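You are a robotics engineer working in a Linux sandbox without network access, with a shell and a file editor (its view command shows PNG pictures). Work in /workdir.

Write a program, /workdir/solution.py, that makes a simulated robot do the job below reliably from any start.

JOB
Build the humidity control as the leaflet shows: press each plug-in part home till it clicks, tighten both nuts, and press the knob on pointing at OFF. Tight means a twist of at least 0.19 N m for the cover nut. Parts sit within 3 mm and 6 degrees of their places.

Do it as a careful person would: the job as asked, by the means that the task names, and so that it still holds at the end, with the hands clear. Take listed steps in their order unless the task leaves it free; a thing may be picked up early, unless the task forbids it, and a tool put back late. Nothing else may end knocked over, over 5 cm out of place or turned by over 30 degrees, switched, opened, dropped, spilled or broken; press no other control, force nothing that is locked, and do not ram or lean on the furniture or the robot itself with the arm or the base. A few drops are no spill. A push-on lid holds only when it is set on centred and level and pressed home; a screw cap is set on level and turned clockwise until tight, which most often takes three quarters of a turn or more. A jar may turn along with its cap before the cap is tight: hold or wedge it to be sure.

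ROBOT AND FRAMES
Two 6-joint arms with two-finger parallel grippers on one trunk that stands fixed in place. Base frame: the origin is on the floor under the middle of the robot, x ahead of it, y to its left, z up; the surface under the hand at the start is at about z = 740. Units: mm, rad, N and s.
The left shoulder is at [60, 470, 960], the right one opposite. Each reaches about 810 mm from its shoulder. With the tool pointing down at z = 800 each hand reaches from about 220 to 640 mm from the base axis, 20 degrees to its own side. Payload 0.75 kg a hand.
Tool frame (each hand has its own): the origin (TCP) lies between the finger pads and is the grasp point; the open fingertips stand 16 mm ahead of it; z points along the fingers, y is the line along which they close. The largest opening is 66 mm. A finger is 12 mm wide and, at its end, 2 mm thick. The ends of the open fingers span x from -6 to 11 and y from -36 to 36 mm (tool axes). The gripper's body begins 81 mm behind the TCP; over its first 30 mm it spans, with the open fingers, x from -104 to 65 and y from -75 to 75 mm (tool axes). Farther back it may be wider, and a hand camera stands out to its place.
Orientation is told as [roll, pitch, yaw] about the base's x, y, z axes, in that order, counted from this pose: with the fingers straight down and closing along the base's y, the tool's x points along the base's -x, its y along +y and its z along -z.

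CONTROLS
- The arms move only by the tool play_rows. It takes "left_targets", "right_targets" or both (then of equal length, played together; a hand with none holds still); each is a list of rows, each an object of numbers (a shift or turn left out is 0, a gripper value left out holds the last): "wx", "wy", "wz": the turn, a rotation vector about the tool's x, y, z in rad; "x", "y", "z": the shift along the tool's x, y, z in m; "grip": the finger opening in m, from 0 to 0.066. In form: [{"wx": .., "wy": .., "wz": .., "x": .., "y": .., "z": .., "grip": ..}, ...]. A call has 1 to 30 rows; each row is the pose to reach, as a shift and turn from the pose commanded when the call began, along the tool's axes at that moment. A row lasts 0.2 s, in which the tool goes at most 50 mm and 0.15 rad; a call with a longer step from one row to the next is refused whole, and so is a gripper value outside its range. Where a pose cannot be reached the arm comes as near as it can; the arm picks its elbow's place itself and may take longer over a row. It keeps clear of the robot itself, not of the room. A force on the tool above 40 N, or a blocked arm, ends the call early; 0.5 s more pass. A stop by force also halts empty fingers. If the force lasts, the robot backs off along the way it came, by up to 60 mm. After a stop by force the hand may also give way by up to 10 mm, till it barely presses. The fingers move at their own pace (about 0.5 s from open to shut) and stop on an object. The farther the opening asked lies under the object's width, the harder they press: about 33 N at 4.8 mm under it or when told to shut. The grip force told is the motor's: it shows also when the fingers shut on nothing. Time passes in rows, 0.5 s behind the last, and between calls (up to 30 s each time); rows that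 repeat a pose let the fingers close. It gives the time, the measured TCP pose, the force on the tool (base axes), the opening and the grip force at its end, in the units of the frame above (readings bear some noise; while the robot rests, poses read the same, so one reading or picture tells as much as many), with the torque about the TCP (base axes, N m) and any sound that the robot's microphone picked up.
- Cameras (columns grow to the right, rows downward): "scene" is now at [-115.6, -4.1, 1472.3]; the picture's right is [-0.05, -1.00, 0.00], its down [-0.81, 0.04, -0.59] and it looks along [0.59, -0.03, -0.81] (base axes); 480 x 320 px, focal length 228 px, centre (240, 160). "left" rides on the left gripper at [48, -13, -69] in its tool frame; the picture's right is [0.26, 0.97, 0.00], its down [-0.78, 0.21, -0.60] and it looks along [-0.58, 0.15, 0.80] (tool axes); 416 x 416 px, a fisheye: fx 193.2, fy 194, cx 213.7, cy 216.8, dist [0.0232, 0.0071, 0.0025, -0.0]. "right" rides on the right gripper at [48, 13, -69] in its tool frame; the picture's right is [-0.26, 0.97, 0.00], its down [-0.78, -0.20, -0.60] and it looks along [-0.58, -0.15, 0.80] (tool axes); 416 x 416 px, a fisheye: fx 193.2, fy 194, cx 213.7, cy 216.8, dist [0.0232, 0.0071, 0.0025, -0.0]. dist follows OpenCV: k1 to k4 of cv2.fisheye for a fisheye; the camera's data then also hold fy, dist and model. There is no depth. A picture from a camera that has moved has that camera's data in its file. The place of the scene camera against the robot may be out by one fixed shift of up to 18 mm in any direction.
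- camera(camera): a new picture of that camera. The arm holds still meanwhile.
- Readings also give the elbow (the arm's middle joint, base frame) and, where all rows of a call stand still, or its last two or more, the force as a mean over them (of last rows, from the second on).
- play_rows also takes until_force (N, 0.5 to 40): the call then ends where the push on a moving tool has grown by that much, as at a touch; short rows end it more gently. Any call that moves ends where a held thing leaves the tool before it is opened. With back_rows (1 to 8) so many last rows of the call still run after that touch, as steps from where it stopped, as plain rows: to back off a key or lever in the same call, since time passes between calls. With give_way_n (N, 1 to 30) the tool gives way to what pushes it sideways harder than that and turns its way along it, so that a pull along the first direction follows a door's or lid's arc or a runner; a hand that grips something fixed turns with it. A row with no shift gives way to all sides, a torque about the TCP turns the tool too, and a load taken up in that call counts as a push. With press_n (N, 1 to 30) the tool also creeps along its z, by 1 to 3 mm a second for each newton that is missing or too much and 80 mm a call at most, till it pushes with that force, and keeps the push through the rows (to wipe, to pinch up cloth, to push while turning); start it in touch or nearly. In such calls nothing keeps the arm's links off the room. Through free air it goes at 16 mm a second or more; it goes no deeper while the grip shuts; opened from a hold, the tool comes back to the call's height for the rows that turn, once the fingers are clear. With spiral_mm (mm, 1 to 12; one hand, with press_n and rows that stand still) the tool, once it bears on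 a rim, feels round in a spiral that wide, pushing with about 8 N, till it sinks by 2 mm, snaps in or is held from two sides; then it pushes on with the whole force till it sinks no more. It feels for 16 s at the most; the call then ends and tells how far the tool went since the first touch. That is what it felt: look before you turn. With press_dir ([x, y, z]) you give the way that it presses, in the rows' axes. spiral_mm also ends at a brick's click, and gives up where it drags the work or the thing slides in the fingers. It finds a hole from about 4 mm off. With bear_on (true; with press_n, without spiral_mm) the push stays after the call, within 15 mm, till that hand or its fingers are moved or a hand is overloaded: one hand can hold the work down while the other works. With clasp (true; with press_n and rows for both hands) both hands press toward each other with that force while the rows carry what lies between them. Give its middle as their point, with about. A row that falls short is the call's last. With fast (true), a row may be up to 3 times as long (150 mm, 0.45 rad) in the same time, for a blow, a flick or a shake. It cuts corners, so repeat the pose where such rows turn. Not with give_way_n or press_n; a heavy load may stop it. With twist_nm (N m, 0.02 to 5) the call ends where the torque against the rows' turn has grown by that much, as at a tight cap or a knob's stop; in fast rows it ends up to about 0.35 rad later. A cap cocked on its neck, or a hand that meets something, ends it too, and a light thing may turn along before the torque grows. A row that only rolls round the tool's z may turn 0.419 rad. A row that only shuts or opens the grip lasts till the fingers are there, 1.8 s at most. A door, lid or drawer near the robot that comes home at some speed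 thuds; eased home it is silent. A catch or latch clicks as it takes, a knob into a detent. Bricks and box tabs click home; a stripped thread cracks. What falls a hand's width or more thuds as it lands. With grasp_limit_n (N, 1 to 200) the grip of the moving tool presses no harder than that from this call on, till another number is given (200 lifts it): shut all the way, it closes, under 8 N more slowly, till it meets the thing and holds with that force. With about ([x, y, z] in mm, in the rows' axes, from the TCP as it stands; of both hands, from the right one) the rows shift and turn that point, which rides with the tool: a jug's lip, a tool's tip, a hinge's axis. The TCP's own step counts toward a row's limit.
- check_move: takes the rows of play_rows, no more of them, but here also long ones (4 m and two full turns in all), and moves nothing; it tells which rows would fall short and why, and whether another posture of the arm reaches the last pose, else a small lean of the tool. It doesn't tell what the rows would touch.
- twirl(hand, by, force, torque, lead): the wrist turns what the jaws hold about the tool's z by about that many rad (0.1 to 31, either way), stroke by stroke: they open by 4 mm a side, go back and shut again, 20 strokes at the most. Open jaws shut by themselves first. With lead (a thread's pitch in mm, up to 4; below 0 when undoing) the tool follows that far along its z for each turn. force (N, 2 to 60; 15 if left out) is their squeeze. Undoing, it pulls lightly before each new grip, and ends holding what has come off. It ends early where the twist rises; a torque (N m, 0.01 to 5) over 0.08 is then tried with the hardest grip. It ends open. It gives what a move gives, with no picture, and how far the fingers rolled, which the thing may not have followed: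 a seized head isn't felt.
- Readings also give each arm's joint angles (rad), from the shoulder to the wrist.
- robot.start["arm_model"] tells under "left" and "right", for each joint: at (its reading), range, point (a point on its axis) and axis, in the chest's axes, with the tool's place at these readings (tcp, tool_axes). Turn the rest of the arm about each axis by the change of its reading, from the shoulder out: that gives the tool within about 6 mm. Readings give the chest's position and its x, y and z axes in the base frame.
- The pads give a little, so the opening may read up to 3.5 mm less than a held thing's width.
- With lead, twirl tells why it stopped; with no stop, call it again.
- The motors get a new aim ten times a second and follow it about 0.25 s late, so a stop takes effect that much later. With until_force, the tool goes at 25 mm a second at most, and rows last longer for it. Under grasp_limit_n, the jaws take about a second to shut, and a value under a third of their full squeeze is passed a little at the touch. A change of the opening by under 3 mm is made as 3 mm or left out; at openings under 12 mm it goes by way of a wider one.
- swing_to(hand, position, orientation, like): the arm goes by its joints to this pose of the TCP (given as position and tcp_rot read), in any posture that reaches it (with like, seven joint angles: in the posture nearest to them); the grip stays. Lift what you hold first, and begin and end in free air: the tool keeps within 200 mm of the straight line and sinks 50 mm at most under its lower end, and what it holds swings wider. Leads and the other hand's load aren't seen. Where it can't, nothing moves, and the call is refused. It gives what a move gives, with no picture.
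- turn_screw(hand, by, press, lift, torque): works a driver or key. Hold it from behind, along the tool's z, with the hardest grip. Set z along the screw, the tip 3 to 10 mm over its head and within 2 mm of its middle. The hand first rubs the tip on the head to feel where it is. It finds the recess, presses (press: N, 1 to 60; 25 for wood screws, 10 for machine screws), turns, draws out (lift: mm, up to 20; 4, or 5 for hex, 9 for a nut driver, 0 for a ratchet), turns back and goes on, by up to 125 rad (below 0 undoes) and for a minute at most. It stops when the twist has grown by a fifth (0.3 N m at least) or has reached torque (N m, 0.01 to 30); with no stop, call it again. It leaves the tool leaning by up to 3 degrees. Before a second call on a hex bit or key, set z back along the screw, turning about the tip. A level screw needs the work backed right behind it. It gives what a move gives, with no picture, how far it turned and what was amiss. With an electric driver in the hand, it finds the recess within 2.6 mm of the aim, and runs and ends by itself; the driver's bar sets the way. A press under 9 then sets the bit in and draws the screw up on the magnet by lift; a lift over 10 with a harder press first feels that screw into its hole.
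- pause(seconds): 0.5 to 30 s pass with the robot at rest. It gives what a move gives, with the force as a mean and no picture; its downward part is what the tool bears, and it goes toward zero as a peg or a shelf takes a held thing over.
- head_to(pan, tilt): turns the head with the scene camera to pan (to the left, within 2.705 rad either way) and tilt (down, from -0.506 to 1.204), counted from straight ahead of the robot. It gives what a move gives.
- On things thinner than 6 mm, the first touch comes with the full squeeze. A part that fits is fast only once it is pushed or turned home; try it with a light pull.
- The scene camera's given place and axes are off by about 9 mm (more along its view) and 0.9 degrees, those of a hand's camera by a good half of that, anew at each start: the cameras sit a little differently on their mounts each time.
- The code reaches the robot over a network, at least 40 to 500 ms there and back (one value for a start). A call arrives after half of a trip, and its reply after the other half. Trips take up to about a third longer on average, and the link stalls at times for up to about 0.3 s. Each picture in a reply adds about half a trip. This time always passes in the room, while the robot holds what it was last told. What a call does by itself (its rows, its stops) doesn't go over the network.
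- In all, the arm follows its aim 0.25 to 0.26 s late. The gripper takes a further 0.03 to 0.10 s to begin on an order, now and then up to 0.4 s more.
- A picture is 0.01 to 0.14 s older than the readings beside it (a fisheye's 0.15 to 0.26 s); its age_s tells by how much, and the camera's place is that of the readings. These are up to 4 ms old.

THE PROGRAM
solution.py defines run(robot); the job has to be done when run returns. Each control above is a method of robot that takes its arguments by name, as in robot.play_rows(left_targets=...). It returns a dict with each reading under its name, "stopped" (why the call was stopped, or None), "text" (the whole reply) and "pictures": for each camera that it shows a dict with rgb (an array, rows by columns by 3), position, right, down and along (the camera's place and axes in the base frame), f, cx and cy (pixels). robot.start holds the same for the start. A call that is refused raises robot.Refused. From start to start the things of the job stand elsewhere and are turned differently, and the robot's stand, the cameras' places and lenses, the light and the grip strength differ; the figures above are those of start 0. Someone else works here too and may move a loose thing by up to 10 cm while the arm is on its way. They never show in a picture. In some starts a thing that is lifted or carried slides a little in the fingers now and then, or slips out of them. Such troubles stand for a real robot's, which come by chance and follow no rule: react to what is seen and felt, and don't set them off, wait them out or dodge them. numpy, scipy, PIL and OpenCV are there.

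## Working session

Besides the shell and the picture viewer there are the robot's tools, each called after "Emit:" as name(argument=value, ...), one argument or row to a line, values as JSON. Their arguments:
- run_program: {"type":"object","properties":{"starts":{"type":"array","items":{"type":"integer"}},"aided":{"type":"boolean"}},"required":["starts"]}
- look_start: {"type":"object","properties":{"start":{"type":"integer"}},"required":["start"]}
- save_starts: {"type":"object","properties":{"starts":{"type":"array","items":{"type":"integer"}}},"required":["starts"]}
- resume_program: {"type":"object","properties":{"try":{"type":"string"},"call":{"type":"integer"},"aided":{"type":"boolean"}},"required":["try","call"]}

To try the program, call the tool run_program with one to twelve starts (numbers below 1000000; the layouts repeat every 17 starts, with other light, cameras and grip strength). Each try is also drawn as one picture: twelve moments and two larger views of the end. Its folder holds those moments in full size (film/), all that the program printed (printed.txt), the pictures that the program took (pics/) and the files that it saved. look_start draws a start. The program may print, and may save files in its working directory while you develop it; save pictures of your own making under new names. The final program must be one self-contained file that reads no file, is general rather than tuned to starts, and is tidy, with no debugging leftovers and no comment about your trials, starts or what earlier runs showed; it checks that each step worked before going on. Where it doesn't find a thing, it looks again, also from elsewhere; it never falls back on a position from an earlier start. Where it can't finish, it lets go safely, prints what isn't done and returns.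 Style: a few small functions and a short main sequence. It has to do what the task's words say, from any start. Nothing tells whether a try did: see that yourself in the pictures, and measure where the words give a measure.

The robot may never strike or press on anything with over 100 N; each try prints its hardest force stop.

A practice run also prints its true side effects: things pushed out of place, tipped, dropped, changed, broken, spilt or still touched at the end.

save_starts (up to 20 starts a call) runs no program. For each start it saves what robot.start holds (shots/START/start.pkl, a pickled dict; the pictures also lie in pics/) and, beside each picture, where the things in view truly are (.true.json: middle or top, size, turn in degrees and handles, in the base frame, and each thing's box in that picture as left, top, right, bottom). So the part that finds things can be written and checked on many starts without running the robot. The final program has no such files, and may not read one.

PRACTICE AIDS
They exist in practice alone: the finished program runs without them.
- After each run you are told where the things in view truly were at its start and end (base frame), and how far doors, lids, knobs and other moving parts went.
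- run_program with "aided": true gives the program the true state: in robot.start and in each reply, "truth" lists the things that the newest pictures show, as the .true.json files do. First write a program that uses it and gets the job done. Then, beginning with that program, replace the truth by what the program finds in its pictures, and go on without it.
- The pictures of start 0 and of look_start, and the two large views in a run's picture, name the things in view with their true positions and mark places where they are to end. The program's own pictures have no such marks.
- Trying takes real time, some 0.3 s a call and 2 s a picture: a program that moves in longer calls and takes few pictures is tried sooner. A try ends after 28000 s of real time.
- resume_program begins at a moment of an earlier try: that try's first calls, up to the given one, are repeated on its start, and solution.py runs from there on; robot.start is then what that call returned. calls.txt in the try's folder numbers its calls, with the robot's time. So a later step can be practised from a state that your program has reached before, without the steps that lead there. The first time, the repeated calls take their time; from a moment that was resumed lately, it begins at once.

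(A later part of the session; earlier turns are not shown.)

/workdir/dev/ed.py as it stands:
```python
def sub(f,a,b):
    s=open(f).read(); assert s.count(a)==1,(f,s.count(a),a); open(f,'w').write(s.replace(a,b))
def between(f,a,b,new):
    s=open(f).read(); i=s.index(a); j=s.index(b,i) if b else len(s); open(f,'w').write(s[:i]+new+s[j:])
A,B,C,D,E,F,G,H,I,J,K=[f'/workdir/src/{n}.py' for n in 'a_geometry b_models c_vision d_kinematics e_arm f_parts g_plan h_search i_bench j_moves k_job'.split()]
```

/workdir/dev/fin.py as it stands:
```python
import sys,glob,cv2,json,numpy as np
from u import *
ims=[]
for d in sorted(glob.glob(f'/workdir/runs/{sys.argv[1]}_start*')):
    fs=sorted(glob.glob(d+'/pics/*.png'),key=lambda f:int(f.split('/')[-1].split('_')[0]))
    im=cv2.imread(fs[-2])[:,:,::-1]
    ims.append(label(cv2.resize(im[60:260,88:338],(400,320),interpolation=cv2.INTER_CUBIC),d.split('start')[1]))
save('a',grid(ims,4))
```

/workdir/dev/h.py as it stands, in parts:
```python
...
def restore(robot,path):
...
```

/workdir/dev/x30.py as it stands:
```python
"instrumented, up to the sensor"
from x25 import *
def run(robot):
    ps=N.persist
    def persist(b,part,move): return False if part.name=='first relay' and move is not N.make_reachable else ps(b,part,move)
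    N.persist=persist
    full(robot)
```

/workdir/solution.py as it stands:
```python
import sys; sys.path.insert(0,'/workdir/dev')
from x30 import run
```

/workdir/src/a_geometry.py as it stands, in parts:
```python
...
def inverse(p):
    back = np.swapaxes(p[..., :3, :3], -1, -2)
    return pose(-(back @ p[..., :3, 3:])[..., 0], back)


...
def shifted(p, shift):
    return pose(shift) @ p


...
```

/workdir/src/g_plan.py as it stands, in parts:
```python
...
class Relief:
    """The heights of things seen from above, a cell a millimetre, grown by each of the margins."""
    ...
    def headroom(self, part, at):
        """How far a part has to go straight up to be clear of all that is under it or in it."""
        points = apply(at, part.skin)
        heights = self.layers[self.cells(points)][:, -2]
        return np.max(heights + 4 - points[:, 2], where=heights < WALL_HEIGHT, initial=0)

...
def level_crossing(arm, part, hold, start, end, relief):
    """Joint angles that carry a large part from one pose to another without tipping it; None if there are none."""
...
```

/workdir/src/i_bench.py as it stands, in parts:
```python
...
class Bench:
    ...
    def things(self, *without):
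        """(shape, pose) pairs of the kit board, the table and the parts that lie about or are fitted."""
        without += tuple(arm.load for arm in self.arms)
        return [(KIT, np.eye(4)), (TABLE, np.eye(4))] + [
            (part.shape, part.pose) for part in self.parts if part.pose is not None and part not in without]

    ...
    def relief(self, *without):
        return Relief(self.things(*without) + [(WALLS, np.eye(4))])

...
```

Emit:
run_program(
  starts=[510,512,345,368],
  aided=true,
)

```text
start 510: the program ran to its end; ended at 374 s after 225 calls; force stops 0; side effects: none; picture: runs/057_start510/film.png
truly, at the start (base frame, mm): circuit board middle [540.0, 295.0, 796.0], turned -90.0 degrees; control cover middle [599.0, -290.0, 781.0], turned 6.0 degrees; plug-in relay middle [330.0, 274.0, 763.0], turned 74.0 degrees; plug-in relay middle [403.0, 250.0, 763.0], turned 20.0 degrees; purple fuse middle [375.0, 185.0, 764.0], turned -90.0 degrees; red fuse middle [416.0, 403.0, 756.0], turned 2.0 degrees; humidity sensor middle [392.0, -7.0, 759.0], turned -146.0 degrees; green terminal plug middle [320.0, -180.0, 758.0], turned -120.0 degrees; orange terminal plug middle [340.0, -30.0, 758.0], turned 19.0 degrees; blue terminal plug middle [409.0, -249.0, 758.0], turned -117.0 degrees; grey terminal plug middle [404.0, -98.0, 758.0], turned 60.0 degrees; cover nut middle [424.0, -318.0, 758.0], turned 8.0 degrees; cover nut middle [276.0, -300.0, 746.0], turned 165.0 degrees; control knob middle [358.0, 70.0, 762.0], turned -96.0 degrees; control kit board middle [470.0, 40.0, 750.0], turned -90.0 degrees; control case middle [515.0, 40.0, 787.0], turned -90.0 degrees
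truly, at the end (base frame, mm): circuit board middle [515.0, 40.0, 800.0], turned -90.0 degrees; control cover middle [599.0, -290.0, 781.0], turned 6.0 degrees; plug-in relay middle [330.0, 274.0, 763.0], turned 73.0 degrees; plug-in relay middle [403.0, 250.0, 763.0], turned 20.0 degrees; purple fuse middle [513.0, 101.0, 780.0], turned 89.0 degrees; red fuse middle [513.0, 71.0, 780.0], turned 88.0 degrees; humidity sensor middle [510.0, -8.0, 784.0], turned 89.0 degrees; green terminal plug middle [320.0, -180.0, 758.0], turned -120.0 degrees; orange terminal plug middle [340.0, -29.0, 758.0], turned 19.0 degrees; blue terminal plug middle [409.0, -249.0, 758.0], turned -118.0 degrees; grey terminal plug middle [404.0, -98.0, 758.0], turned 60.0 degrees; cover nut middle [424.0, -318.0, 758.0], turned 8.0 degrees; cover nut middle [276.0, -300.0, 746.0], turned 165.0 degrees; control knob middle [358.0, 70.0, 762.0], turned -96.0 degrees

start 512: the program ran to its end; ended at 526 s after 295 calls; force stops 0; side effects: none; picture: runs/057_start512/film.png
truly, at the start (base frame, mm): circuit board middle [590.0, 195.0, 796.0], turned -90.0 degrees; control cover middle [557.0, -296.0, 783.0], turned -90.0 degrees; plug-in relay middle [486.0, 129.0, 763.0], turned 50.0 degrees; plug-in relay middle [501.0, 251.0, 763.0], turned -92.0 degrees; purple fuse middle [429.0, 51.0, 756.0], turned -180.0 degrees; red fuse middle [373.0, 207.0, 756.0], turned -33.0 degrees; humidity sensor middle [449.0, -3.0, 759.0], turned -45.0 degrees; green terminal plug middle [389.0, -237.0, 758.0], turned -90.0 degrees; orange terminal plug middle [369.0, -93.0, 758.0], turned -172.0 degrees; blue terminal plug middle [412.0, -354.0, 758.0], turned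 -23.0 degrees; grey terminal plug middle [377.0, -129.0, 758.0], turned -5.0 degrees; cover nut middle [455.0, -406.0, 758.0], turned -113.0 degrees; cover nut middle [405.0, -385.0, 758.0], turned -90.0 degrees; control knob middle [425.0, -60.0, 762.0], turned -20.0 degrees; control kit board middle [520.0, -60.0, 750.0], turned -90.0 degrees; control case middle [565.0, -60.0, 787.0], turned -90.0 degrees
truly, at the end (base frame, mm): circuit board middle [565.0, -60.0, 800.0], turned -90.0 degrees; control cover middle [557.0, -296.0, 783.0], turned -90.0 degrees; plug-in relay middle [486.0, 129.0, 763.0], turned 50.0 degrees; plug-in relay middle [501.0, 251.0, 763.0], turned -92.0 degrees; purple fuse middle [562.0, 0.0, 780.0], turned 90.0 degrees; red fuse middle [562.0, -30.0, 780.0], turned 91.0 degrees; humidity sensor middle [560.0, -108.0, 784.0], turned 90.0 degrees; green terminal plug middle [389.0, -237.0, 758.0], turned -90.0 degrees; orange terminal plug middle [369.0, -93.0, 758.0], turned -172.0 degrees; blue terminal plug middle [412.0, -354.0, 758.0], turned -23.0 degrees; grey terminal plug middle [377.0, -129.0, 758.0], turned -5.0 degrees; cover nut middle [405.0, -385.0, 758.0], turned -90.0 degrees; control knob middle [425.0, -60.0, 762.0], turned -20.0 degrees

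start 345: the program ran to its end; ended at 579 s after 329 calls; force stops 0; side effects: none; picture: runs/057_start345/film.png
truly, at the start (base frame, mm): circuit board middle [590.0, 245.0, 796.0], turned -90.0 degrees; control cover middle [613.0, -366.0, 782.0], turned 160.0 degrees; plug-in relay middle [464.0, 283.0, 763.0], turned 63.0 degrees; plug-in relay middle [329.0, 239.0, 754.0], turned 173.0 degrees; purple fuse middle [410.0, 104.0, 756.0], turned -159.0 degrees; red fuse middle [616.0, 119.0, 756.0], turned 19.0 degrees; humidity sensor middle [467.0, 87.0, 759.0], turned 30.0 degrees; green terminal plug middle [350.0, -171.0, 753.0], turned -169.0 degrees; orange terminal plug middle [425.0, -90.0, 765.0], turned -90.0 degrees; blue terminal plug middle [399.0, -246.0, 758.0], turned 145.0 degrees; grey terminal plug middle [425.0, -150.0, 765.0], turned -90.0 degrees; cover nut middle [465.0, -335.0, 758.0], turned -90.0 degrees; cover nut middle [418.0, -365.0, 758.0], turned 75.0 degrees; control knob middle [443.0, 22.0, 762.0], turned 106.0 degrees; control kit board middle [520.0, -10.0, 750.0], turned -90.0 degrees; control case middle [565.0, -10.0, 787.0], turned -90.0 degrees
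truly, at the end (base frame, mm): circuit board middle [565.0, -10.0, 800.0], turned -90.0 degrees; control cover middle [614.0, -366.0, 782.0], turned 160.0 degrees; plug-in relay middle [464.0, 283.0, 763.0], turned 62.0 degrees; plug-in relay middle [329.0, 239.0, 754.0], turned 173.0 degrees; purple fuse middle [563.0, 50.0, 780.0], turned 89.0 degrees; red fuse middle [563.0, 20.0, 780.0], turned 89.0 degrees; humidity sensor middle [561.0, -58.0, 784.0], turned 90.0 degrees; green terminal plug middle [349.0, -171.0, 753.0], turned -171.0 degrees; orange terminal plug middle [425.0, -90.0, 765.0], turned -90.0 degrees; blue terminal plug middle [399.0, -246.0, 758.0], turned 145.0 degrees; grey terminal plug middle [425.0, -150.0, 765.0], turned -90.0 degrees; cover nut middle [465.0, -335.0, 758.0], turned -90.0 degrees; cover nut middle [418.0, -365.0, 758.0], turned 75.0 degrees; control knob middle [443.0, 22.0, 762.0], turned 106.0 degrees

start 368: the program ran to its end; ended at 626 s after 399 calls; force stops 0; side effects: none; picture: runs/057_start368/film.png
truly, at the start (base frame, mm): circuit board middle [590.0, 245.0, 796.0], turned -90.0 degrees; control cover middle [590.0, -265.0, 783.0], turned -90.0 degrees; plug-in relay middle [461.0, 198.0, 763.0], turned 10.0 degrees; plug-in relay middle [376.0, 146.0, 763.0], turned -90.0 degrees; purple fuse middle [475.0, 138.0, 756.0], turned 67.0 degrees; red fuse middle [494.0, 292.0, 756.0], turned 96.0 degrees; humidity sensor middle [448.0, 40.0, 759.0], turned -128.0 degrees; green terminal plug middle [361.0, -229.0, 758.0], turned 138.0 degrees; orange terminal plug middle [375.0, -100.0, 758.0], turned 46.0 degrees; blue terminal plug middle [338.0, -311.0, 753.0], turned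 -81.0 degrees; grey terminal plug middle [451.0, -124.0, 758.0], turned -95.0 degrees; cover nut middle [478.0, -346.0, 758.0], turned 116.0 degrees; cover nut middle [420.0, -353.0, 758.0], turned 165.0 degrees; control knob middle [446.0, -3.0, 762.0], turned -24.0 degrees; control kit board middle [520.0, -10.0, 750.0], turned -90.0 degrees; control case middle [565.0, -10.0, 787.0], turned -90.0 degrees
truly, at the end (base frame, mm): circuit board middle [566.0, -10.0, 800.0], turned -90.0 degrees; control cover middle [590.0, -265.0, 783.0], turned -90.0 degrees; plug-in relay middle [461.0, 198.0, 763.0], turned 9.0 degrees; plug-in relay middle [376.0, 146.0, 763.0], turned -90.0 degrees; purple fuse middle [564.0, 50.0, 780.0], turned 89.0 degrees; red fuse middle [564.0, 20.0, 781.0], turned 89.0 degrees; humidity sensor middle [562.0, -58.0, 784.0], turned 90.0 degrees; green terminal plug middle [361.0, -229.0, 758.0], turned 138.0 degrees; orange terminal plug middle [375.0, -100.0, 758.0], turned 46.0 degrees; blue terminal plug middle [338.0, -311.0, 753.0], turned -81.0 degrees; grey terminal plug middle [451.0, -124.0, 758.0], turned -95.0 degrees; control knob middle [446.0, -3.0, 762.0], turned -24.0 degrees
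```

```bash
cd /workdir && cp bak/solution_054.py solution.py; python /tmp/an2.py 057; grep -H -E "^[a-z ]+: the" runs/057_*/log.txt | cut -c1-140
```

```text
-90 12 n 8 ok 8 first 3 landings 2.1 err [-1.2  0.2  0.9] sd [1.1 0.5 0.4]
12 22 n 1 ok 1 first 0 landings 3.0 err [-1.2  0.2  1.3] sd [0. 0. 0.]
65 91 n 3 ok 3 first 2 landings 1.3 err [ 0.3 -0.1  0.5] sd [1.  0.3 1.7]
057_start512 234 purple fuse 0 61.0 [-0.0, 1.0, -0.0] 1 True [-2.5  1.   1.2]
057_start510 113 red fuse 6 57.0 [-0.0, 1.0, -0.0] 2 True [-2.5 -0.   1.8]
057_start345 268 sensor 8 55.0 [0.0, 1.0, -0.0] 4 True [0.  0.2 0.6]
057_start512 273 sensor 8 55.0 [-0.0, 1.0, -0.0] 1 True [-0.8  1.   0.5]
057_start345 202 purple fuse 10 51.0 [0.0, 1.0, 0.0] 1 True [-1.2 -0.6  1.2]
057_start368 253 purple fuse 10 51.0 [-0.0, 1.0, 0.0] 4 True [0.5 0.2 0.7]
057_start345 152 red fuse 11 50.0 [-0.0, 1.0, 0.0] 2 True [-1.2 -0.2  1. ]
057_start368 173 red fuse 11 50.0 [-0.0, 1.0, 0.0] 2 True [-2.2 -0.2  0.6]
057_start512 167 red fuse 15 48.0 [-0.0, 1.0, -0.0] 3 True [-1.2  0.2  1.3]
runs/057_start368/log.txt:red fuse: the red fuse is not where it was
runs/057_start512/log.txt:red fuse: the red fuse slid in the fingers
```

```bash
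cd /workdir/dev && cat > t95.py <<'E'
from h import *
import hashlib
b,_=restore(type('R',(),dict(start=None,Refused=Exception))(),'057_start510/ck_ready.pkl')
out=[]
for p in (b.pcb,b.plug_ins[0],b.plug_ins[3],b.cover,b.nuts[0],b.knob):
    r=plan(b.arms,p,b.relief(p),p.seat@p.twins); out.append((r[0].name,r[1].round(3).tolist(),round(float(r[2]),3),r[3].round(3).tolist(),bool(r[4])))
    arm=r[0]; arm.load,arm.hold,arm.opening=p,inverse(r[1]),22.0
    r=plan(b.arms,p,b.relief(p),p.seat@p.twins); out.append(r and (r[0].name,r[1].round(3).tolist(),round(float(r[2]),3),r[3].round(3).tolist(),bool(r[4]))); arm.load=None
print(hashlib.md5(str(out).encode()).hexdigest(),[o and (o[0],o[2],o[4]) for o in out])
E
python t95.py
cat > /tmp/e3.py <<'E'
from ed import *
between(G,'''def plan(arms, part, relief, goals):''','''    starts, start_gaps, start_costs =''','''def ways_to_hold(part, hand, holder):
    """Tool poses on the part, with the width and the cost of each; a present hold comes last."""
    if holder:
        ways = np.concatenate([part.grasps, [inverse(holder.hold)]])
        return ways, np.r_[part.widths, holder.opening], np.r_[part.costs, 0]
    if part.small:
        return part.grasps, part.widths, part.costs
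    own = Relief([(part.shape, np.eye(4))])
    crowding = [hand.crowding(own, way, width + TAKE_GAP) for way, width in zip(part.grasps, part.widths)]
    return part.grasps, part.widths, part.costs + crowding


def add_crowding(costs, arms, relief, tools, openings):
    """Add to each arm's row of costs how near its hand comes to things."""
    for arm, row in zip(arms, costs):
        open_to = np.flatnonzero(np.isfinite(row))
        for some in np.array_split(open_to, 1 + len(open_to) // 40):
            row[some] += arm.hand.crowding(relief, tools[some], openings[some])


def plan(arms, part, relief, goals):
    """The next move on the cheapest way to a goal: arm, grasp, opening, the pose to carry the part to, and
    whether that is a goal; None if there is no way. If an arm holds the part, the way begins with that hold."""
    holder = next((arm for arm in arms if arm.load is part), None)
    ways, widths, way_costs = ways_to_hold(part, arms[0].hand, holder)
''')
between(G,'''        if fresh is None:
''','''

def cheapest_route(''','''        if fresh is not None:
            add_crowding(costs[fresh], arms, relief, states[fresh] @ ways, widths + gaps[fresh])
            checked[fresh] = True
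            continue
        (start, action), (end, _) = route[:2]
        side, way = divmod(action, len(ways))
        rises = [max(relief.headroom(part, states[start]), 0 if holder else LIFT),
                 part.rise + 4 if end < first_place else 25]
        over = shifted(states[[start, end]], np.outer(rises, Z))
        if part.small or level_crossing(arms[side], part, inverse(ways[way]), *over, relief) is not None:
            grasp = inverse(part.pose) @ states[start] @ ways[way]
            return arms[side], grasp, widths[way] + gaps[start], states[end], end < first_place
        costs[end, side, way] = np.inf
''')
E
PYTHONPATH=. python /tmp/e3.py && python t95.py
cd .. && rm -rf bak/src_w11b && cp -r src bak/src_w11b && cat src/[a-k]_*.py > solution.py && awk 'length>120' solution.py | wc -l && python -c "import solution" && grep -n -E "NUDGES|open\(|pickle|json|truth|imwrite" solution.py; grep -n "#" solution.py | grep -v -- "----" | cut -c1-150; wc -l solution.py
```

```text
94cb531584742e5271424492f9d3fe9f [('left', 31.0, True), ('left', 31.0, True), ('left', 31.0, True), ('left', 31.0, True), ('left', 40.5, True), ('left', 31.0, True), ('right', 57.6, True), ('right', 31.0, True), ('right', 33.7, False), ('right', 31.0, False), ('left', 40.2, True), ('left', 31.0, True)]
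94cb531584742e5271424492f9d3fe9f [('left', 31.0, True), ('left', 31.0, True), ('left', 31.0, True), ('left', 31.0, True), ('left', 40.5, True), ('left', 31.0, True), ('right', 57.6, True), ('right', 31.0, True), ('right', 33.7, False), ('right', 31.0, False), ('left', 40.2, True), ('left', 31.0, True)]
0
206:# The working frame has its origin on top of the kit board's middle, x away from the robot and y to the left.
207:# Every part has its origin at the middle of its underside, and these same axes once it is fitted.
867:    knob.costs += 4 * (knob.grasps[:, 2, :3] @ unit(np.array([44, 0, -74])) < 0.55)  # the camera has to see the pointer
1230:    return [*best, *standing] if flat and part.round else list(best)  # a round outline hardly tells how the part lies
1315:          (80, 150, 0.3, 0.2), (-60, 160, 0.2, -0.4)]  # where each hand looks, and its lean forward and inward
1844:    start[1] = arm.joints[1] + arm.leads(arm.joints)[1, 1] + 0.004  # the shoulder bears down, so the nut is not lifted
2010 solution.py
```

Emit:
run_program(
  starts=[680,681,682,683,685,686,688,689,690,692,694,695],
)

```text
start 680: the program ran to its end; ended at 1857 s after 1208 calls; force stops 0; side effects: none; picture: runs/058_start680/film.png
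truly, at the start (base frame, mm): circuit board middle [540.0, 295.0, 796.0], turned -90.0 degrees; control cover middle [599.0, -290.0, 781.0], turned 6.0 degrees; plug-in relay middle [330.0, 274.0, 763.0], turned 74.0 degrees; plug-in relay middle [403.0, 250.0, 763.0], turned 20.0 degrees; purple fuse middle [375.0, 185.0, 764.0], turned -90.0 degrees; red fuse middle [416.0, 403.0, 756.0], turned 2.0 degrees; humidity sensor middle [392.0, -7.0, 759.0], turned -146.0 degrees; green terminal plug middle [320.0, -180.0, 758.0], turned -120.0 degrees; orange terminal plug middle [340.0, -30.0, 758.0], turned 19.0 degrees; blue terminal plug middle [409.0, -249.0, 758.0], turned -117.0 degrees; grey terminal plug middle [404.0, -98.0, 758.0], turned 60.0 degrees; cover nut middle [424.0, -318.0, 758.0], turned 8.0 degrees; cover nut middle [276.0, -300.0, 746.0], turned 165.0 degrees; control knob middle [358.0, 70.0, 762.0], turned -96.0 degrees; control kit board middle [470.0, 40.0, 750.0], turned -90.0 degrees; control case middle [515.0, 40.0, 787.0], turned -90.0 degrees
truly, at the end (base frame, mm): control cover middle [515.0, 40.0, 791.0], turned -90.0 degrees; cover nut middle [515.0, -46.0, 817.0], turned 55.0 degrees; cover nut middle [515.0, 126.0, 817.0], turned -77.0 degrees; control knob middle [514.0, 41.0, 834.0], turned -89.0 degrees
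circuit board: done
red fuse: done
purple fuse: done
sensor: done
first relay: done
second relay: done
green plug: done
orange plug: done
blue plug: done
grey plug: done
cover: done
left nut: the fingers missed the nut
left nut: the left nut is not where it was
left nut: the left nut slid in the fingers
left nut: the left nut is not where it was
left nut: done
right nut: done
knob: done
The humidity control is built.

start 681: the program ran to its end; ended at 1681 s after 973 calls; force stops 0; side effects: none; picture: runs/058_start681/film.png
truly, at the start (base frame, mm): circuit board middle [540.0, 245.0, 796.0], turned -90.0 degrees; control cover middle [560.0, -345.0, 782.0], turned 4.0 degrees; plug-in relay middle [333.0, 289.0, 763.0], turned 163.0 degrees; plug-in relay middle [448.0, 144.0, 763.0], turned -54.0 degrees; purple fuse middle [355.0, 101.0, 756.0], turned 122.0 degrees; red fuse middle [348.0, -87.0, 756.0], turned -67.0 degrees; humidity sensor middle [411.0, 52.0, 759.0], turned -135.0 degrees; green terminal plug middle [337.0, -196.0, 758.0], turned -154.0 degrees; orange terminal plug middle [300.0, -7.0, 753.0], turned 49.0 degrees; blue terminal plug middle [331.0, -279.0, 758.0], turned 139.0 degrees; grey terminal plug middle [404.0, -83.0, 758.0], turned -112.0 degrees; cover nut middle [415.0, -335.0, 758.0], turned -90.0 degrees; cover nut middle [362.0, -379.0, 758.0], turned 21.0 degrees; control knob middle [375.0, -10.0, 762.0], turned -20.0 degrees; control kit board middle [470.0, -10.0, 750.0], turned -90.0 degrees; control case middle [515.0, -10.0, 787.0], turned -90.0 degrees
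truly, at the end (base frame, mm): circuit board middle [514.0, -11.0, 800.0], turned -90.0 degrees; control cover middle [515.0, -11.0, 791.0], turned -90.0 degrees; cover nut middle [515.0, -97.0, 817.0], turned -40.0 degrees; cover nut middle [515.0, 75.0, 817.0], turned -91.0 degrees; control knob middle [514.0, -11.0, 834.0], turned -90.0 degrees
circuit board: done
red fuse: done
purple fuse: done
sensor: done
first relay: done
second relay: done
green plug: done
orange plug: done
blue plug: done
grey plug: done
cover: done
left nut: done
right nut: done
knob: done
The humidity control is built.

start 682: the program ran to its end; ended at 1759 s after 1080 calls; force stops 0; side effects: none; picture: runs/058_start682/film.png
truly, at the start (base frame, mm): circuit board middle [590.0, 195.0, 796.0], turned -90.0 degrees; control cover middle [557.0, -296.0, 783.0], turned -90.0 degrees; plug-in relay middle [486.0, 129.0, 763.0], turned 50.0 degrees; plug-in relay middle [501.0, 251.0, 763.0], turned -92.0 degrees; purple fuse middle [429.0, 51.0, 756.0], turned -180.0 degrees; red fuse middle [373.0, 207.0, 756.0], turned -33.0 degrees; humidity sensor middle [449.0, -3.0, 759.0], turned -45.0 degrees; green terminal plug middle [389.0, -237.0, 758.0], turned -90.0 degrees; orange terminal plug middle [369.0, -93.0, 758.0], turned -172.0 degrees; blue terminal plug middle [412.0, -354.0, 758.0], turned -23.0 degrees; grey terminal plug middle [377.0, -129.0, 758.0], turned -5.0 degrees; cover nut middle [455.0, -406.0, 758.0], turned -113.0 degrees; cover nut middle [405.0, -385.0, 758.0], turned -90.0 degrees; control knob middle [425.0, -60.0, 762.0], turned -20.0 degrees; control kit board middle [520.0, -60.0, 750.0], turned -90.0 degrees;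 control case middle [565.0, -60.0, 787.0], turned -90.0 degrees
truly, at the end (base frame, mm): circuit board middle [565.0, -61.0, 800.0], turned -90.0 degrees; control cover middle [566.0, -61.0, 791.0], turned -90.0 degrees; cover nut middle [565.0, 25.0, 817.0], turned 125.0 degrees; cover nut middle [566.0, -147.0, 817.0], turned 133.0 degrees; control knob middle [565.0, -61.0, 834.0], turned -90.0 degrees
circuit board: the circuit board did not go down
circuit board: done
red fuse: the red fuse slid in the fingers
red fuse: done
purple fuse: done
sensor: done
first relay: done
second relay: done
green plug: done
orange plug: done
blue plug: done
grey plug: done
cover: done
left nut: done
right nut: done
knob: done
The humidity control is built.

start 683: the program ran to its end; ended at 2301 s after 1487 calls; force stops 1, the hardest at 40 N; side effects: none; picture: runs/058_start683/film.png
truly, at the start (base frame, mm): circuit board middle [590.0, 245.0, 796.0], turned -90.0 degrees; control cover middle [590.0, -265.0, 783.0], turned -90.0 degrees; plug-in relay middle [452.0, 342.0, 763.0], turned -38.0 degrees; plug-in relay middle [604.0, 119.0, 763.0], turned 63.0 degrees; purple fuse middle [425.0, 135.0, 764.0], turned -90.0 degrees; red fuse middle [371.0, -40.0, 756.0], turned 89.0 degrees; humidity sensor middle [533.0, 120.0, 759.0], turned 131.0 degrees; green terminal plug middle [361.0, -199.0, 758.0], turned -76.0 degrees; orange terminal plug middle [367.0, -92.0, 758.0], turned 134.0 degrees; blue terminal plug middle [363.0, -360.0, 758.0], turned 89.0 degrees; grey terminal plug middle [425.0, -150.0, 765.0], turned -90.0 degrees; cover nut middle [482.0, -342.0, 758.0], turned -69.0 degrees; cover nut middle [436.0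, -401.0, 749.0], turned 34.0 degrees; control knob middle [451.0, 23.0, 762.0], turned 171.0 degrees; control kit board middle [520.0, -10.0, 750.0], turned -90.0 degrees; control case middle [565.0, -10.0, 787.0], turned -90.0 degrees
truly, at the end (base frame, mm): control cover middle [566.0, -9.0, 791.0], turned -90.0 degrees; cover nut middle [565.0, 77.0, 817.0], turned -176.0 degrees; cover nut middle [566.0, -95.0, 817.0], turned 76.0 degrees; control knob middle [566.0, -9.0, 834.0], turned -91.0 degrees
circuit board: done
red fuse: done
purple fuse: done
sensor: done
first relay: done
second relay: done
green plug: done
orange plug: done
blue plug: done
grey plug: done
cover: the right arm was stopped: stopped in row 5 (right hand): the held thing left the tool; the commanded pose is now the measured one
cover: done
left nut: done
right nut: done
knob: the knob slid in the fingers
knob: the knob slid in the fingers
knob: done
The humidity control is built.

start 685: the program ran to its end; ended at 1893 s after 1137 calls; force stops 0; side effects: none; picture: runs/058_start685/film.png
truly, at the start (base frame, mm): circuit board middle [590.0, 245.0, 796.0], turned -90.0 degrees; control cover middle [613.0, -366.0, 782.0], turned 160.0 degrees; plug-in relay middle [464.0, 283.0, 763.0], turned 63.0 degrees; plug-in relay middle [329.0, 239.0, 754.0], turned 173.0 degrees; purple fuse middle [410.0, 104.0, 756.0], turned -159.0 degrees; red fuse middle [616.0, 119.0, 756.0], turned 19.0 degrees; humidity sensor middle [467.0, 87.0, 759.0], turned 30.0 degrees; green terminal plug middle [350.0, -171.0, 753.0], turned -169.0 degrees; orange terminal plug middle [425.0, -90.0, 765.0], turned -90.0 degrees; blue terminal plug middle [399.0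, -246.0, 758.0], turned 145.0 degrees; grey terminal plug middle [425.0, -150.0, 765.0], turned -90.0 degrees; cover nut middle [465.0, -335.0, 758.0], turned -90.0 degrees; cover nut middle [418.0, -365.0, 758.0], turned 75.0 degrees; control knob middle [443.0, 22.0, 762.0], turned 106.0 degrees; control kit board middle [520.0, -10.0, 750.0], turned -90.0 degrees; control case middle [565.0, -10.0, 787.0], turned -90.0 degrees
truly, at the end (base frame, mm): control cover middle [565.0, -10.0, 791.0], turned -90.0 degrees; cover nut middle [565.0, -96.0, 817.0], turned -91.0 degrees; cover nut middle [565.0, 76.0, 817.0], turned -27.0 degrees; control knob middle [565.0, -9.0, 834.0], turned -90.0 degrees
circuit board: done
red fuse: done
purple fuse: done
sensor: the sensor is not where it was
sensor: done
first relay: done
second relay: done
green plug: done
orange plug: done
blue plug: done
grey plug: done
cover: done
left nut: done
right nut: done
knob: done
The humidity control is built.

start 686: the program ran to its end; ended at 1555 s after 995 calls; force stops 0; side effects: none; picture: runs/058_start686/film.png
truly, at the start (base frame, mm): circuit board middle [540.0, 295.0, 796.0], turned -90.0 degrees; control cover middle [564.0, -245.0, 783.0], turned 88.0 degrees; plug-in relay middle [428.0, 451.0, 754.0], turned 80.0 degrees; plug-in relay middle [452.0, 204.0, 763.0], turned 77.0 degrees; purple fuse middle [355.0, 170.0, 756.0], turned 1.0 degrees; red fuse middle [293.0, 239.0, 744.0], turned 50.0 degrees; humidity sensor middle [409.0, -14.0, 759.0], turned 36.0 degrees; green terminal plug middle [314.0, -168.0, 758.0], turned 180.0 degrees; orange terminal plug middle [342.0, -55.0, 758.0], turned -47.0 degrees; blue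 terminal plug middle [313.0, -208.0, 758.0], turned -98.0 degrees; grey terminal plug middle [375.0, -100.0, 765.0], turned -90.0 degrees; cover nut middle [404.0, -315.0, 758.0], turned 28.0 degrees; cover nut middle [359.0, -250.0, 758.0], turned 149.0 degrees; control knob middle [375.0, 40.0, 762.0], turned -20.0 degrees; control kit board middle [470.0, 40.0, 750.0], turned -90.0 degrees; control case middle [515.0, 40.0, 787.0], turned -90.0 degrees
truly, at the end (base frame, mm): control cover middle [515.0, 40.0, 791.0], turned -90.0 degrees; cover nut middle [516.0, 126.0, 817.0], turned -77.0 degrees; cover nut middle [515.0, -46.0, 817.0], turned -125.0 degrees; control knob middle [516.0, 40.0, 834.0], turned -88.0 degrees
circuit board: done
red fuse: done
purple fuse: done
sensor: done
first relay: done
second relay: done
green plug: done
orange plug: done
blue plug: the blue plug is not where it was
blue plug: done
grey plug: done
cover: done
left nut: done
right nut: done
knob: done
The humidity control is built.

start 688: the program ran to its end; ended at 1695 s after 1016 calls; force stops 0; side effects: none; picture: runs/058_start688/film.png
truly, at the start (base frame, mm): circuit board middle [540.0, 195.0, 796.0], turned -90.0 degrees; control cover middle [526.0, -391.0, 783.0], turned 94.0 degrees; plug-in relay middle [413.0, 163.0, 763.0], turned -70.0 degrees; plug-in relay middle [331.0, 53.0, 763.0], turned 56.0 degrees; purple fuse middle [375.0, 85.0, 764.0], turned -90.0 degrees; red fuse middle [642.0, 200.0, 750.0], turned 24.0 degrees; humidity sensor middle [411.0, 41.0, 759.0], turned 115.0 degrees; green terminal plug middle [321.0, -239.0, 758.0], turned -80.0 degrees; orange terminal plug middle [399.0, -156.0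, 758.0], turned -101.0 degrees; blue terminal plug middle [313.0, -330.0, 758.0], turned 33.0 degrees; grey terminal plug middle [375.0, -200.0, 765.0], turned -90.0 degrees; cover nut middle [415.0, -385.0, 758.0], turned -90.0 degrees; cover nut middle [304.0, -451.0, 752.0], turned 116.0 degrees; control knob middle [398.0, -55.0, 762.0], turned -54.0 degrees; control kit board middle [470.0, -60.0, 750.0], turned -90.0 degrees; control case middle [515.0, -60.0, 787.0], turned -90.0 degrees
truly, at the end (base frame, mm): circuit board middle [515.0, -60.0, 800.0], turned -90.0 degrees; control cover middle [516.0, -59.0, 791.0], turned -90.0 degrees; cover nut middle [515.0, 27.0, 817.0], turned 166.0 degrees; control knob middle [515.0, -60.0, 834.0], turned -93.0 degrees
circuit board: done
red fuse: done
purple fuse: done
sensor: done
first relay: done
second relay: done
green plug: done
orange plug: done
blue plug: done
grey plug: done
cover: done
left nut: done
right nut: done
knob: done
The humidity control is built.

start 689: the program ran to its end; ended at 1767 s after 1078 calls; force stops 0; side effects: none; picture: runs/058_start689/film.png
truly, at the start (base frame, mm): circuit board middle [540.0, 295.0, 796.0], turned -90.0 degrees; control cover middle [555.0, -228.0, 783.0], turned 2.0 degrees; plug-in relay middle [420.0, 406.0, 763.0], turned 19.0 degrees; plug-in relay middle [428.0, 245.0, 763.0], turned -111.0 degrees; purple fuse middle [426.0, 54.0, 756.0], turned 89.0 degrees; red fuse middle [344.0, 377.0, 756.0], turned 84.0 degrees; humidity sensor middle [356.0, 161.0, 759.0], turned 45.0 degrees; green terminal plug middle [316.0, -157.0, 758.0], turned 73.0 degrees; orange terminal plug middle [343.0, -46.0, 758.0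], turned -15.0 degrees; blue terminal plug middle [321.0, -258.0, 758.0], turned -12.0 degrees; grey terminal plug middle [400.0, -109.0, 758.0], turned 177.0 degrees; cover nut middle [514.0, -362.0, 747.0], turned -167.0 degrees; cover nut middle [311.0, -314.0, 758.0], turned -155.0 degrees; control knob middle [365.0, 17.0, 762.0], turned 101.0 degrees; control kit board middle [470.0, 40.0, 750.0], turned -90.0 degrees; control case middle [515.0, 40.0, 787.0], turned -90.0 degrees
truly, at the end (base frame, mm): control cover middle [515.0, 40.0, 791.0], turned -90.0 degrees; cover nut middle [516.0, 126.0, 817.0], turned 113.0 degrees; cover nut middle [515.0, -46.0, 817.0], turned 30.0 degrees; control knob middle [514.0, 40.0, 834.0], turned -91.0 degrees
circuit board: done
red fuse: done
purple fuse: done
sensor: done
first relay: done
second relay: done
green plug: done
orange plug: done
blue plug: done
grey plug: the grey plug slipped out
grey plug: the grey plug is not where it was
grey plug: the grey plug slid in the fingers
grey plug: done
cover: done
left nut: done
right nut: done
knob: done
The humidity control is built.

start 690: the program ran to its end; ended at 1918 s after 1075 calls; force stops 0; side effects: none; picture: runs/058_start690/film.png
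truly, at the start (base frame, mm): circuit board middle [540.0, 245.0, 796.0], turned -90.0 degrees; control cover middle [529.0, -389.0, 783.0], turned 91.0 degrees; plug-in relay middle [430.0, 358.0, 763.0], turned 36.0 degrees; plug-in relay middle [413.0, 227.0, 763.0], turned 86.0 degrees; purple fuse middle [416.0, 58.0, 756.0], turned -54.0 degrees; red fuse middle [295.0, 255.0, 744.0], turned -45.0 degrees; humidity sensor middle [422.0, 105.0, 759.0], turned 57.0 degrees; green terminal plug middle [325.0, -207.0, 758.0], turned 57.0 degrees; orange terminal plug middle [335.0, -64.0, 758.0], turned -67.0 degrees; blue terminal plug middle [375.0, -270.0, 765.0], turned -90.0 degrees; grey terminal plug middle [375.0, -150.0, 765.0], turned -90.0 degrees; cover nut middle [415.0, -335.0, 758.0], turned -90.0 degrees; cover nut middle [300.0, -399.0, 747.0], turned -43.0 degrees; control knob middle [387.0, -3.0, 762.0], turned 75.0 degrees; control kit board middle [470.0, -10.0, 750.0], turned -90.0 degrees; control case middle [515.0, -10.0, 787.0], turned -90.0 degrees
truly, at the end (base frame, mm): control cover middle [516.0, -11.0, 791.0], turned -90.0 degrees; cover nut middle [515.0, -97.0, 817.0], turned 145.0 degrees; cover nut middle [516.0, 75.0, 817.0], turned -105.0 degrees; control knob middle [516.0, -10.0, 834.0], turned -89.0 degrees
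circuit board: done
red fuse: done
purple fuse: done
sensor: done
first relay: done
second relay: done
green plug: done
orange plug: done
blue plug: done
grey plug: the grey plug slid in the fingers
grey plug: the grey plug slid in the fingers
grey plug: done
cover: done
left nut: done
right nut: done
knob: done
The humidity control is built.

start 692: the program ran to its end; ended at 2499 s after 1576 calls; force stops 1, the hardest at 43 N; side effects: none; picture: runs/058_start692/film.png
truly, at the start (base frame, mm): circuit board middle [540.0, 295.0, 796.0], turned -90.0 degrees; control cover middle [540.0, -215.0, 783.0], turned -90.0 degrees; plug-in relay middle [293.0, 440.0, 754.0], turned 143.0 degrees; plug-in relay middle [327.0, 120.0, 763.0], turned 107.0 degrees; purple fuse middle [394.0, 173.0, 764.0], turned -8.0 degrees; red fuse middle [330.0, 22.0, 756.0], turned -44.0 degrees; humidity sensor middle [428.0, 175.0, 759.0], turned 92.0 degrees; green terminal plug middle [375.0, -160.0, 765.0], turned -90.0 degrees; orange terminal plug middle [344.0, -35.0, 758.0], turned -118.0 degrees; blue terminal plug middle [339.0, -231.0, 758.0], turned 64.0 degrees; grey terminal plug middle [343.0, -104.0, 758.0], turned 119.0 degrees; cover nut middle [406.0, -316.0, 758.0], turned -97.0 degrees; cover nut middle [312.0, -310.0, 758.0], turned -96.0 degrees; control knob middle [375.0, 40.0, 762.0], turned -20.0 degrees; control kit board middle [470.0, 40.0, 750.0], turned -90.0 degrees; control case middle [515.0, 40.0, 787.0], turned -90.0 degrees
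truly, at the end (base frame, mm): control cover middle [516.0, 39.0, 791.0], turned -90.0 degrees; cover nut middle [516.0, 125.0, 817.0], turned -155.0 degrees; cover nut middle [515.0, -47.0, 817.0], turned 64.0 degrees; control knob middle [516.0, 39.0, 834.0], turned -90.0 degrees
circuit board: done
red fuse: done
purple fuse: done
sensor: done
first relay: done
second relay: done
green plug: the green plug did not go in
green plug: the green plug did not go in
green plug: the green plug did not go in
green plug: done
orange plug: done
blue plug: the blue plug did not go in
blue plug: the blue plug is not where it was
blue plug: done
grey plug: done
cover: done
left nut: done
right nut: done
knob: done
The humidity control is built.

start 694: the program ran to its end; ended at 1802 s after 1061 calls; force stops 0; side effects: none; picture: runs/058_start694/film.png
truly, at the start (base frame, mm): circuit board middle [540.0, 295.0, 796.0], turned -90.0 degrees; control cover middle [556.0, -290.0, 783.0], turned -64.0 degrees; plug-in relay middle [620.0, 161.0, 763.0], turned -31.0 degrees; plug-in relay middle [320.0, 127.0, 763.0], turned -175.0 degrees; purple fuse middle [455.0, 168.0, 756.0], turned 129.0 degrees; red fuse middle [418.0, 275.0, 756.0], turned 17.0 degrees; humidity sensor middle [417.0, 141.0, 759.0], turned 23.0 degrees; green terminal plug middle [334.0, -132.0, 758.0], turned -124.0 degrees; orange terminal plug middle [346.0, -85.0, 758.0], turned -99.0 degrees; blue terminal plug middle [333.0, -207.0, 758.0], turned 24.0 degrees; grey terminal plug middle [375.0, -100.0, 765.0], turned -90.0 degrees; cover nut middle [414.0, -350.0, 749.0], turned -178.0 degrees; cover nut middle [324.0, -277.0, 758.0], turned 169.0 degrees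; control knob middle [381.0, 9.0, 762.0], turned 1.0 degrees; control kit board middle [470.0, 40.0, 750.0], turned -90.0 degrees; control case middle [515.0, 40.0, 787.0], turned -90.0 degrees
truly, at the end (base frame, mm): control cover middle [515.0, 40.0, 791.0], turned -90.0 degrees; cover nut middle [515.0, -46.0, 817.0], turned -77.0 degrees; cover nut middle [515.0, 126.0, 817.0], turned 43.0 degrees; control knob middle [515.0, 41.0, 834.0], turned -90.0 degrees
circuit board: done
red fuse: done
purple fuse: done
sensor: done
first relay: done
second relay: done
green plug: done
orange plug: done
blue plug: done
grey plug: done
cover: done
left nut: the left nut slid in the fingers
left nut: the left nut did not go in
left nut: done
right nut: done
knob: done
The humidity control is built.

start 695: the program ran to its end; ended at 2608 s after 1382 calls; force stops 0; side effects: none; picture: runs/058_start695/film.png
truly, at the start (base frame, mm): circuit board middle [590.0, 145.0, 796.0], turned -90.0 degrees; control cover middle [590.0, -365.0, 783.0], turned -90.0 degrees; plug-in relay middle [496.0, 176.0, 763.0], turned 116.0 degrees; plug-in relay middle [496.0, 287.0, 757.0], turned 112.0 degrees; purple fuse middle [548.0, 25.0, 756.0], turned -134.0 degrees; red fuse middle [657.0, -58.0, 756.0], turned 9.0 degrees; humidity sensor middle [473.0, 10.0, 759.0], turned 58.0 degrees; green terminal plug middle [400.0, -334.0, 758.0], turned 111.0 degrees; orange terminal plug middle [381.0, -179.0, 758.0], turned -132.0 degrees; blue terminal plug middle [451.0, -353.0, 758.0], turned -4.0 degrees; grey terminal plug middle [381.0, -257.0, 758.0], turned 19.0 degrees; cover nut middle [465.0, -402.0, 758.0], turned 127.0 degrees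; cover nut middle [438.0, -477.0, 758.0], turned 162.0 degrees; control knob middle [425.0, -110.0, 762.0], turned -20.0 degrees; control kit board middle [520.0, -110.0, 750.0], turned -90.0 degrees; control case middle [565.0, -110.0, 787.0], turned -90.0 degrees
truly, at the end (base frame, mm): circuit board middle [565.0, -109.0, 800.0], turned -90.0 degrees; control cover middle [565.0, -110.0, 791.0], turned -90.0 degrees; plug-in relay middle [601.0, -114.0, 786.0], turned -90.0 degrees; plug-in relay middle [601.0, -161.0, 786.0], turned 90.0 degrees; purple fuse middle [563.0, -50.0, 780.0], turned 91.0 degrees; red fuse middle [563.0, -80.0, 780.0], turned 91.0 degrees; humidity sensor middle [561.0, -157.0, 784.0], turned 90.0 degrees; green terminal plug middle [522.0, -49.0, 781.0], turned 90.0 degrees; orange terminal plug middle [522.0, -89.0, 781.0], turned 91.0 degrees; blue terminal plug middle [522.0, -129.0, 781.0], turned 90.0 degrees; grey terminal plug middle [522.0, -169.0, 781.0], turned 90.0 degrees; cover nut middle [565.0, -196.0, 817.0], turned -27.0 degrees; cover nut middle [565.0, -24.0, 817.0], turned -143.0 degrees; control knob middle [565.0, -109.0, 834.0], turned -93.0 degrees
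circuit board: done
red fuse: done
purple fuse: done
sensor: done
first relay: done
second relay: the second relay is not where it was
second relay: done
green plug: done
orange plug: done
blue plug: done
grey plug: done
cover: done
left nut: done
right nut: done
knob: done
The humidity control is built.
```

```bash
cd /workdir && cmp solution.py runs/058_start680/solution.py && echo "solution.py is the file that ran" && cp solution.py bak/solution_058.py && cd dev && python fin.py 058 && cp ../v/a.png ../v/fin.png && tail -3 ../runs/058_start681/calls.txt; ls ../runs/058_start681/film
```

```text
solution.py is the file that ran
971 1675.5 s play_rows
972 1675.8 s camera
973 1681.0 s play_rows
00_0s.png
01_49s.png
02_84s.png
03_175s.png
04_279s.png
05_386s.png
06_592s.png
07_773s.png
08_954s.png
09_1173s.png
10_1371s.png
11_1681s.png
```

View /workdir/v/fin.png

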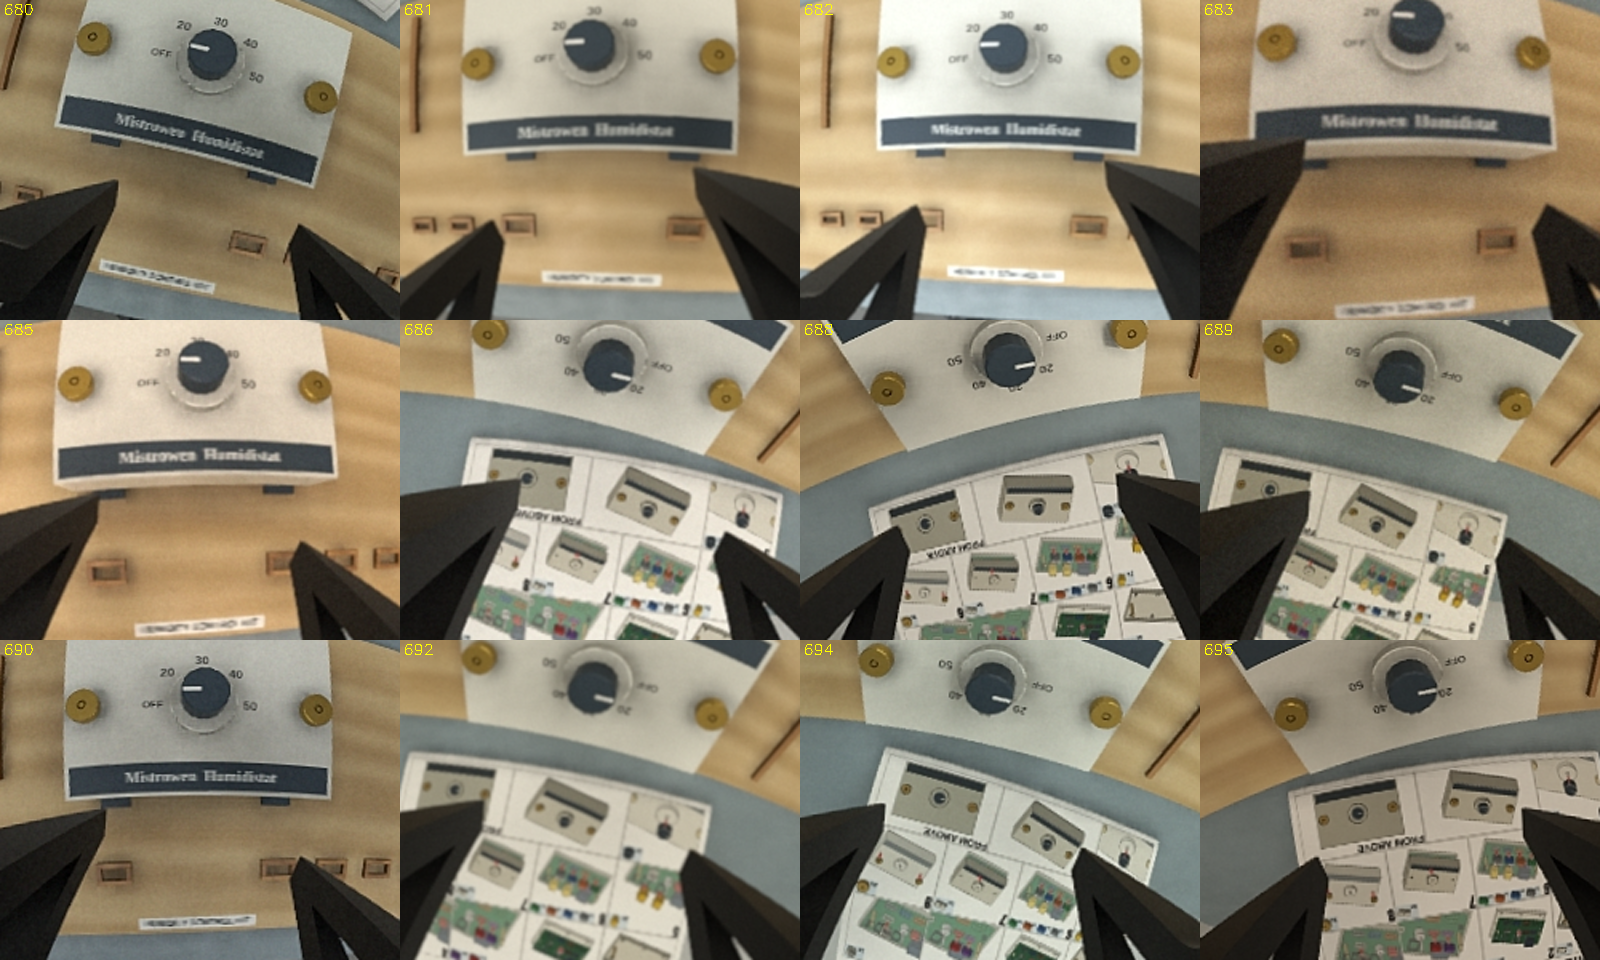

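```bash
cd /workdir && cmp solution.py bak/solution_058.py && echo same && wc -l solution.py && python3 -m py_compile solution.py && echo compiled && grep -nE "open\(|pickle|imread|imwrite|np\.load|np\.save|truth" solution.py; ls; ls -d */ | head -50
```

```text
same
2010 solution.py
compiled
__pycache__
bak
dev
pics
runs
shots
solution.py
src
start0
truth_all.txt
v
__pycache__/
bak/
dev/
pics/
runs/
shots/
src/
start0/
v/
```

```bash
cd /workdir && ls -dt $(find . -maxdepth 3 -type d -name '*058*' 2>/dev/null) 2>/dev/null | head -30
```

```text
./runs/058_start692
./runs/058_start695
./runs/058_start683
./runs/058_start685
./runs/058_start680
./runs/058_start690
./runs/058_start694
./runs/058_start682
./runs/058_start689
./runs/058_start688
./runs/058_start681
./runs/058_start686
```

```bash
cd /workdir && ls runs/058_start688 runs/058_start688/film; for d in runs/058_start*; do echo "== $d"; grep -iE "nut|twist|tight|not done|click" $d/printed.txt | tail -8; done
```

```text
runs/058_start688:
calls.txt
film
film.png
pics
printed.txt
solution.py

runs/058_start688/film:
00_0s.png
01_39s.png
02_123s.png
03_172s.png
04_288s.png
05_400s.png
06_611s.png
07_834s.png
08_1032s.png
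09_1210s.png
10_1491s.png
11_1695s.png
== runs/058_start680
left nut: the fingers missed the nut
left nut: the left nut is not where it was
left nut: the left nut slid in the fingers
left nut: the left nut is not where it was
left nut: done
right nut: done
== runs/058_start681
left nut: done
right nut: done
== runs/058_start682
left nut: done
right nut: done
== runs/058_start683
left nut: done
right nut: done
== runs/058_start685
left nut: done
right nut: done
== runs/058_start686
left nut: done
right nut: done
== runs/058_start688
left nut: done
right nut: done
== runs/058_start689
left nut: done
right nut: done
== runs/058_start690
left nut: done
right nut: done
== runs/058_start692
left nut: done
right nut: done
== runs/058_start694
left nut: the left nut slid in the fingers
left nut: the left nut did not go in
left nut: done
right nut: done
== runs/058_start695
left nut: done
right nut: done
```

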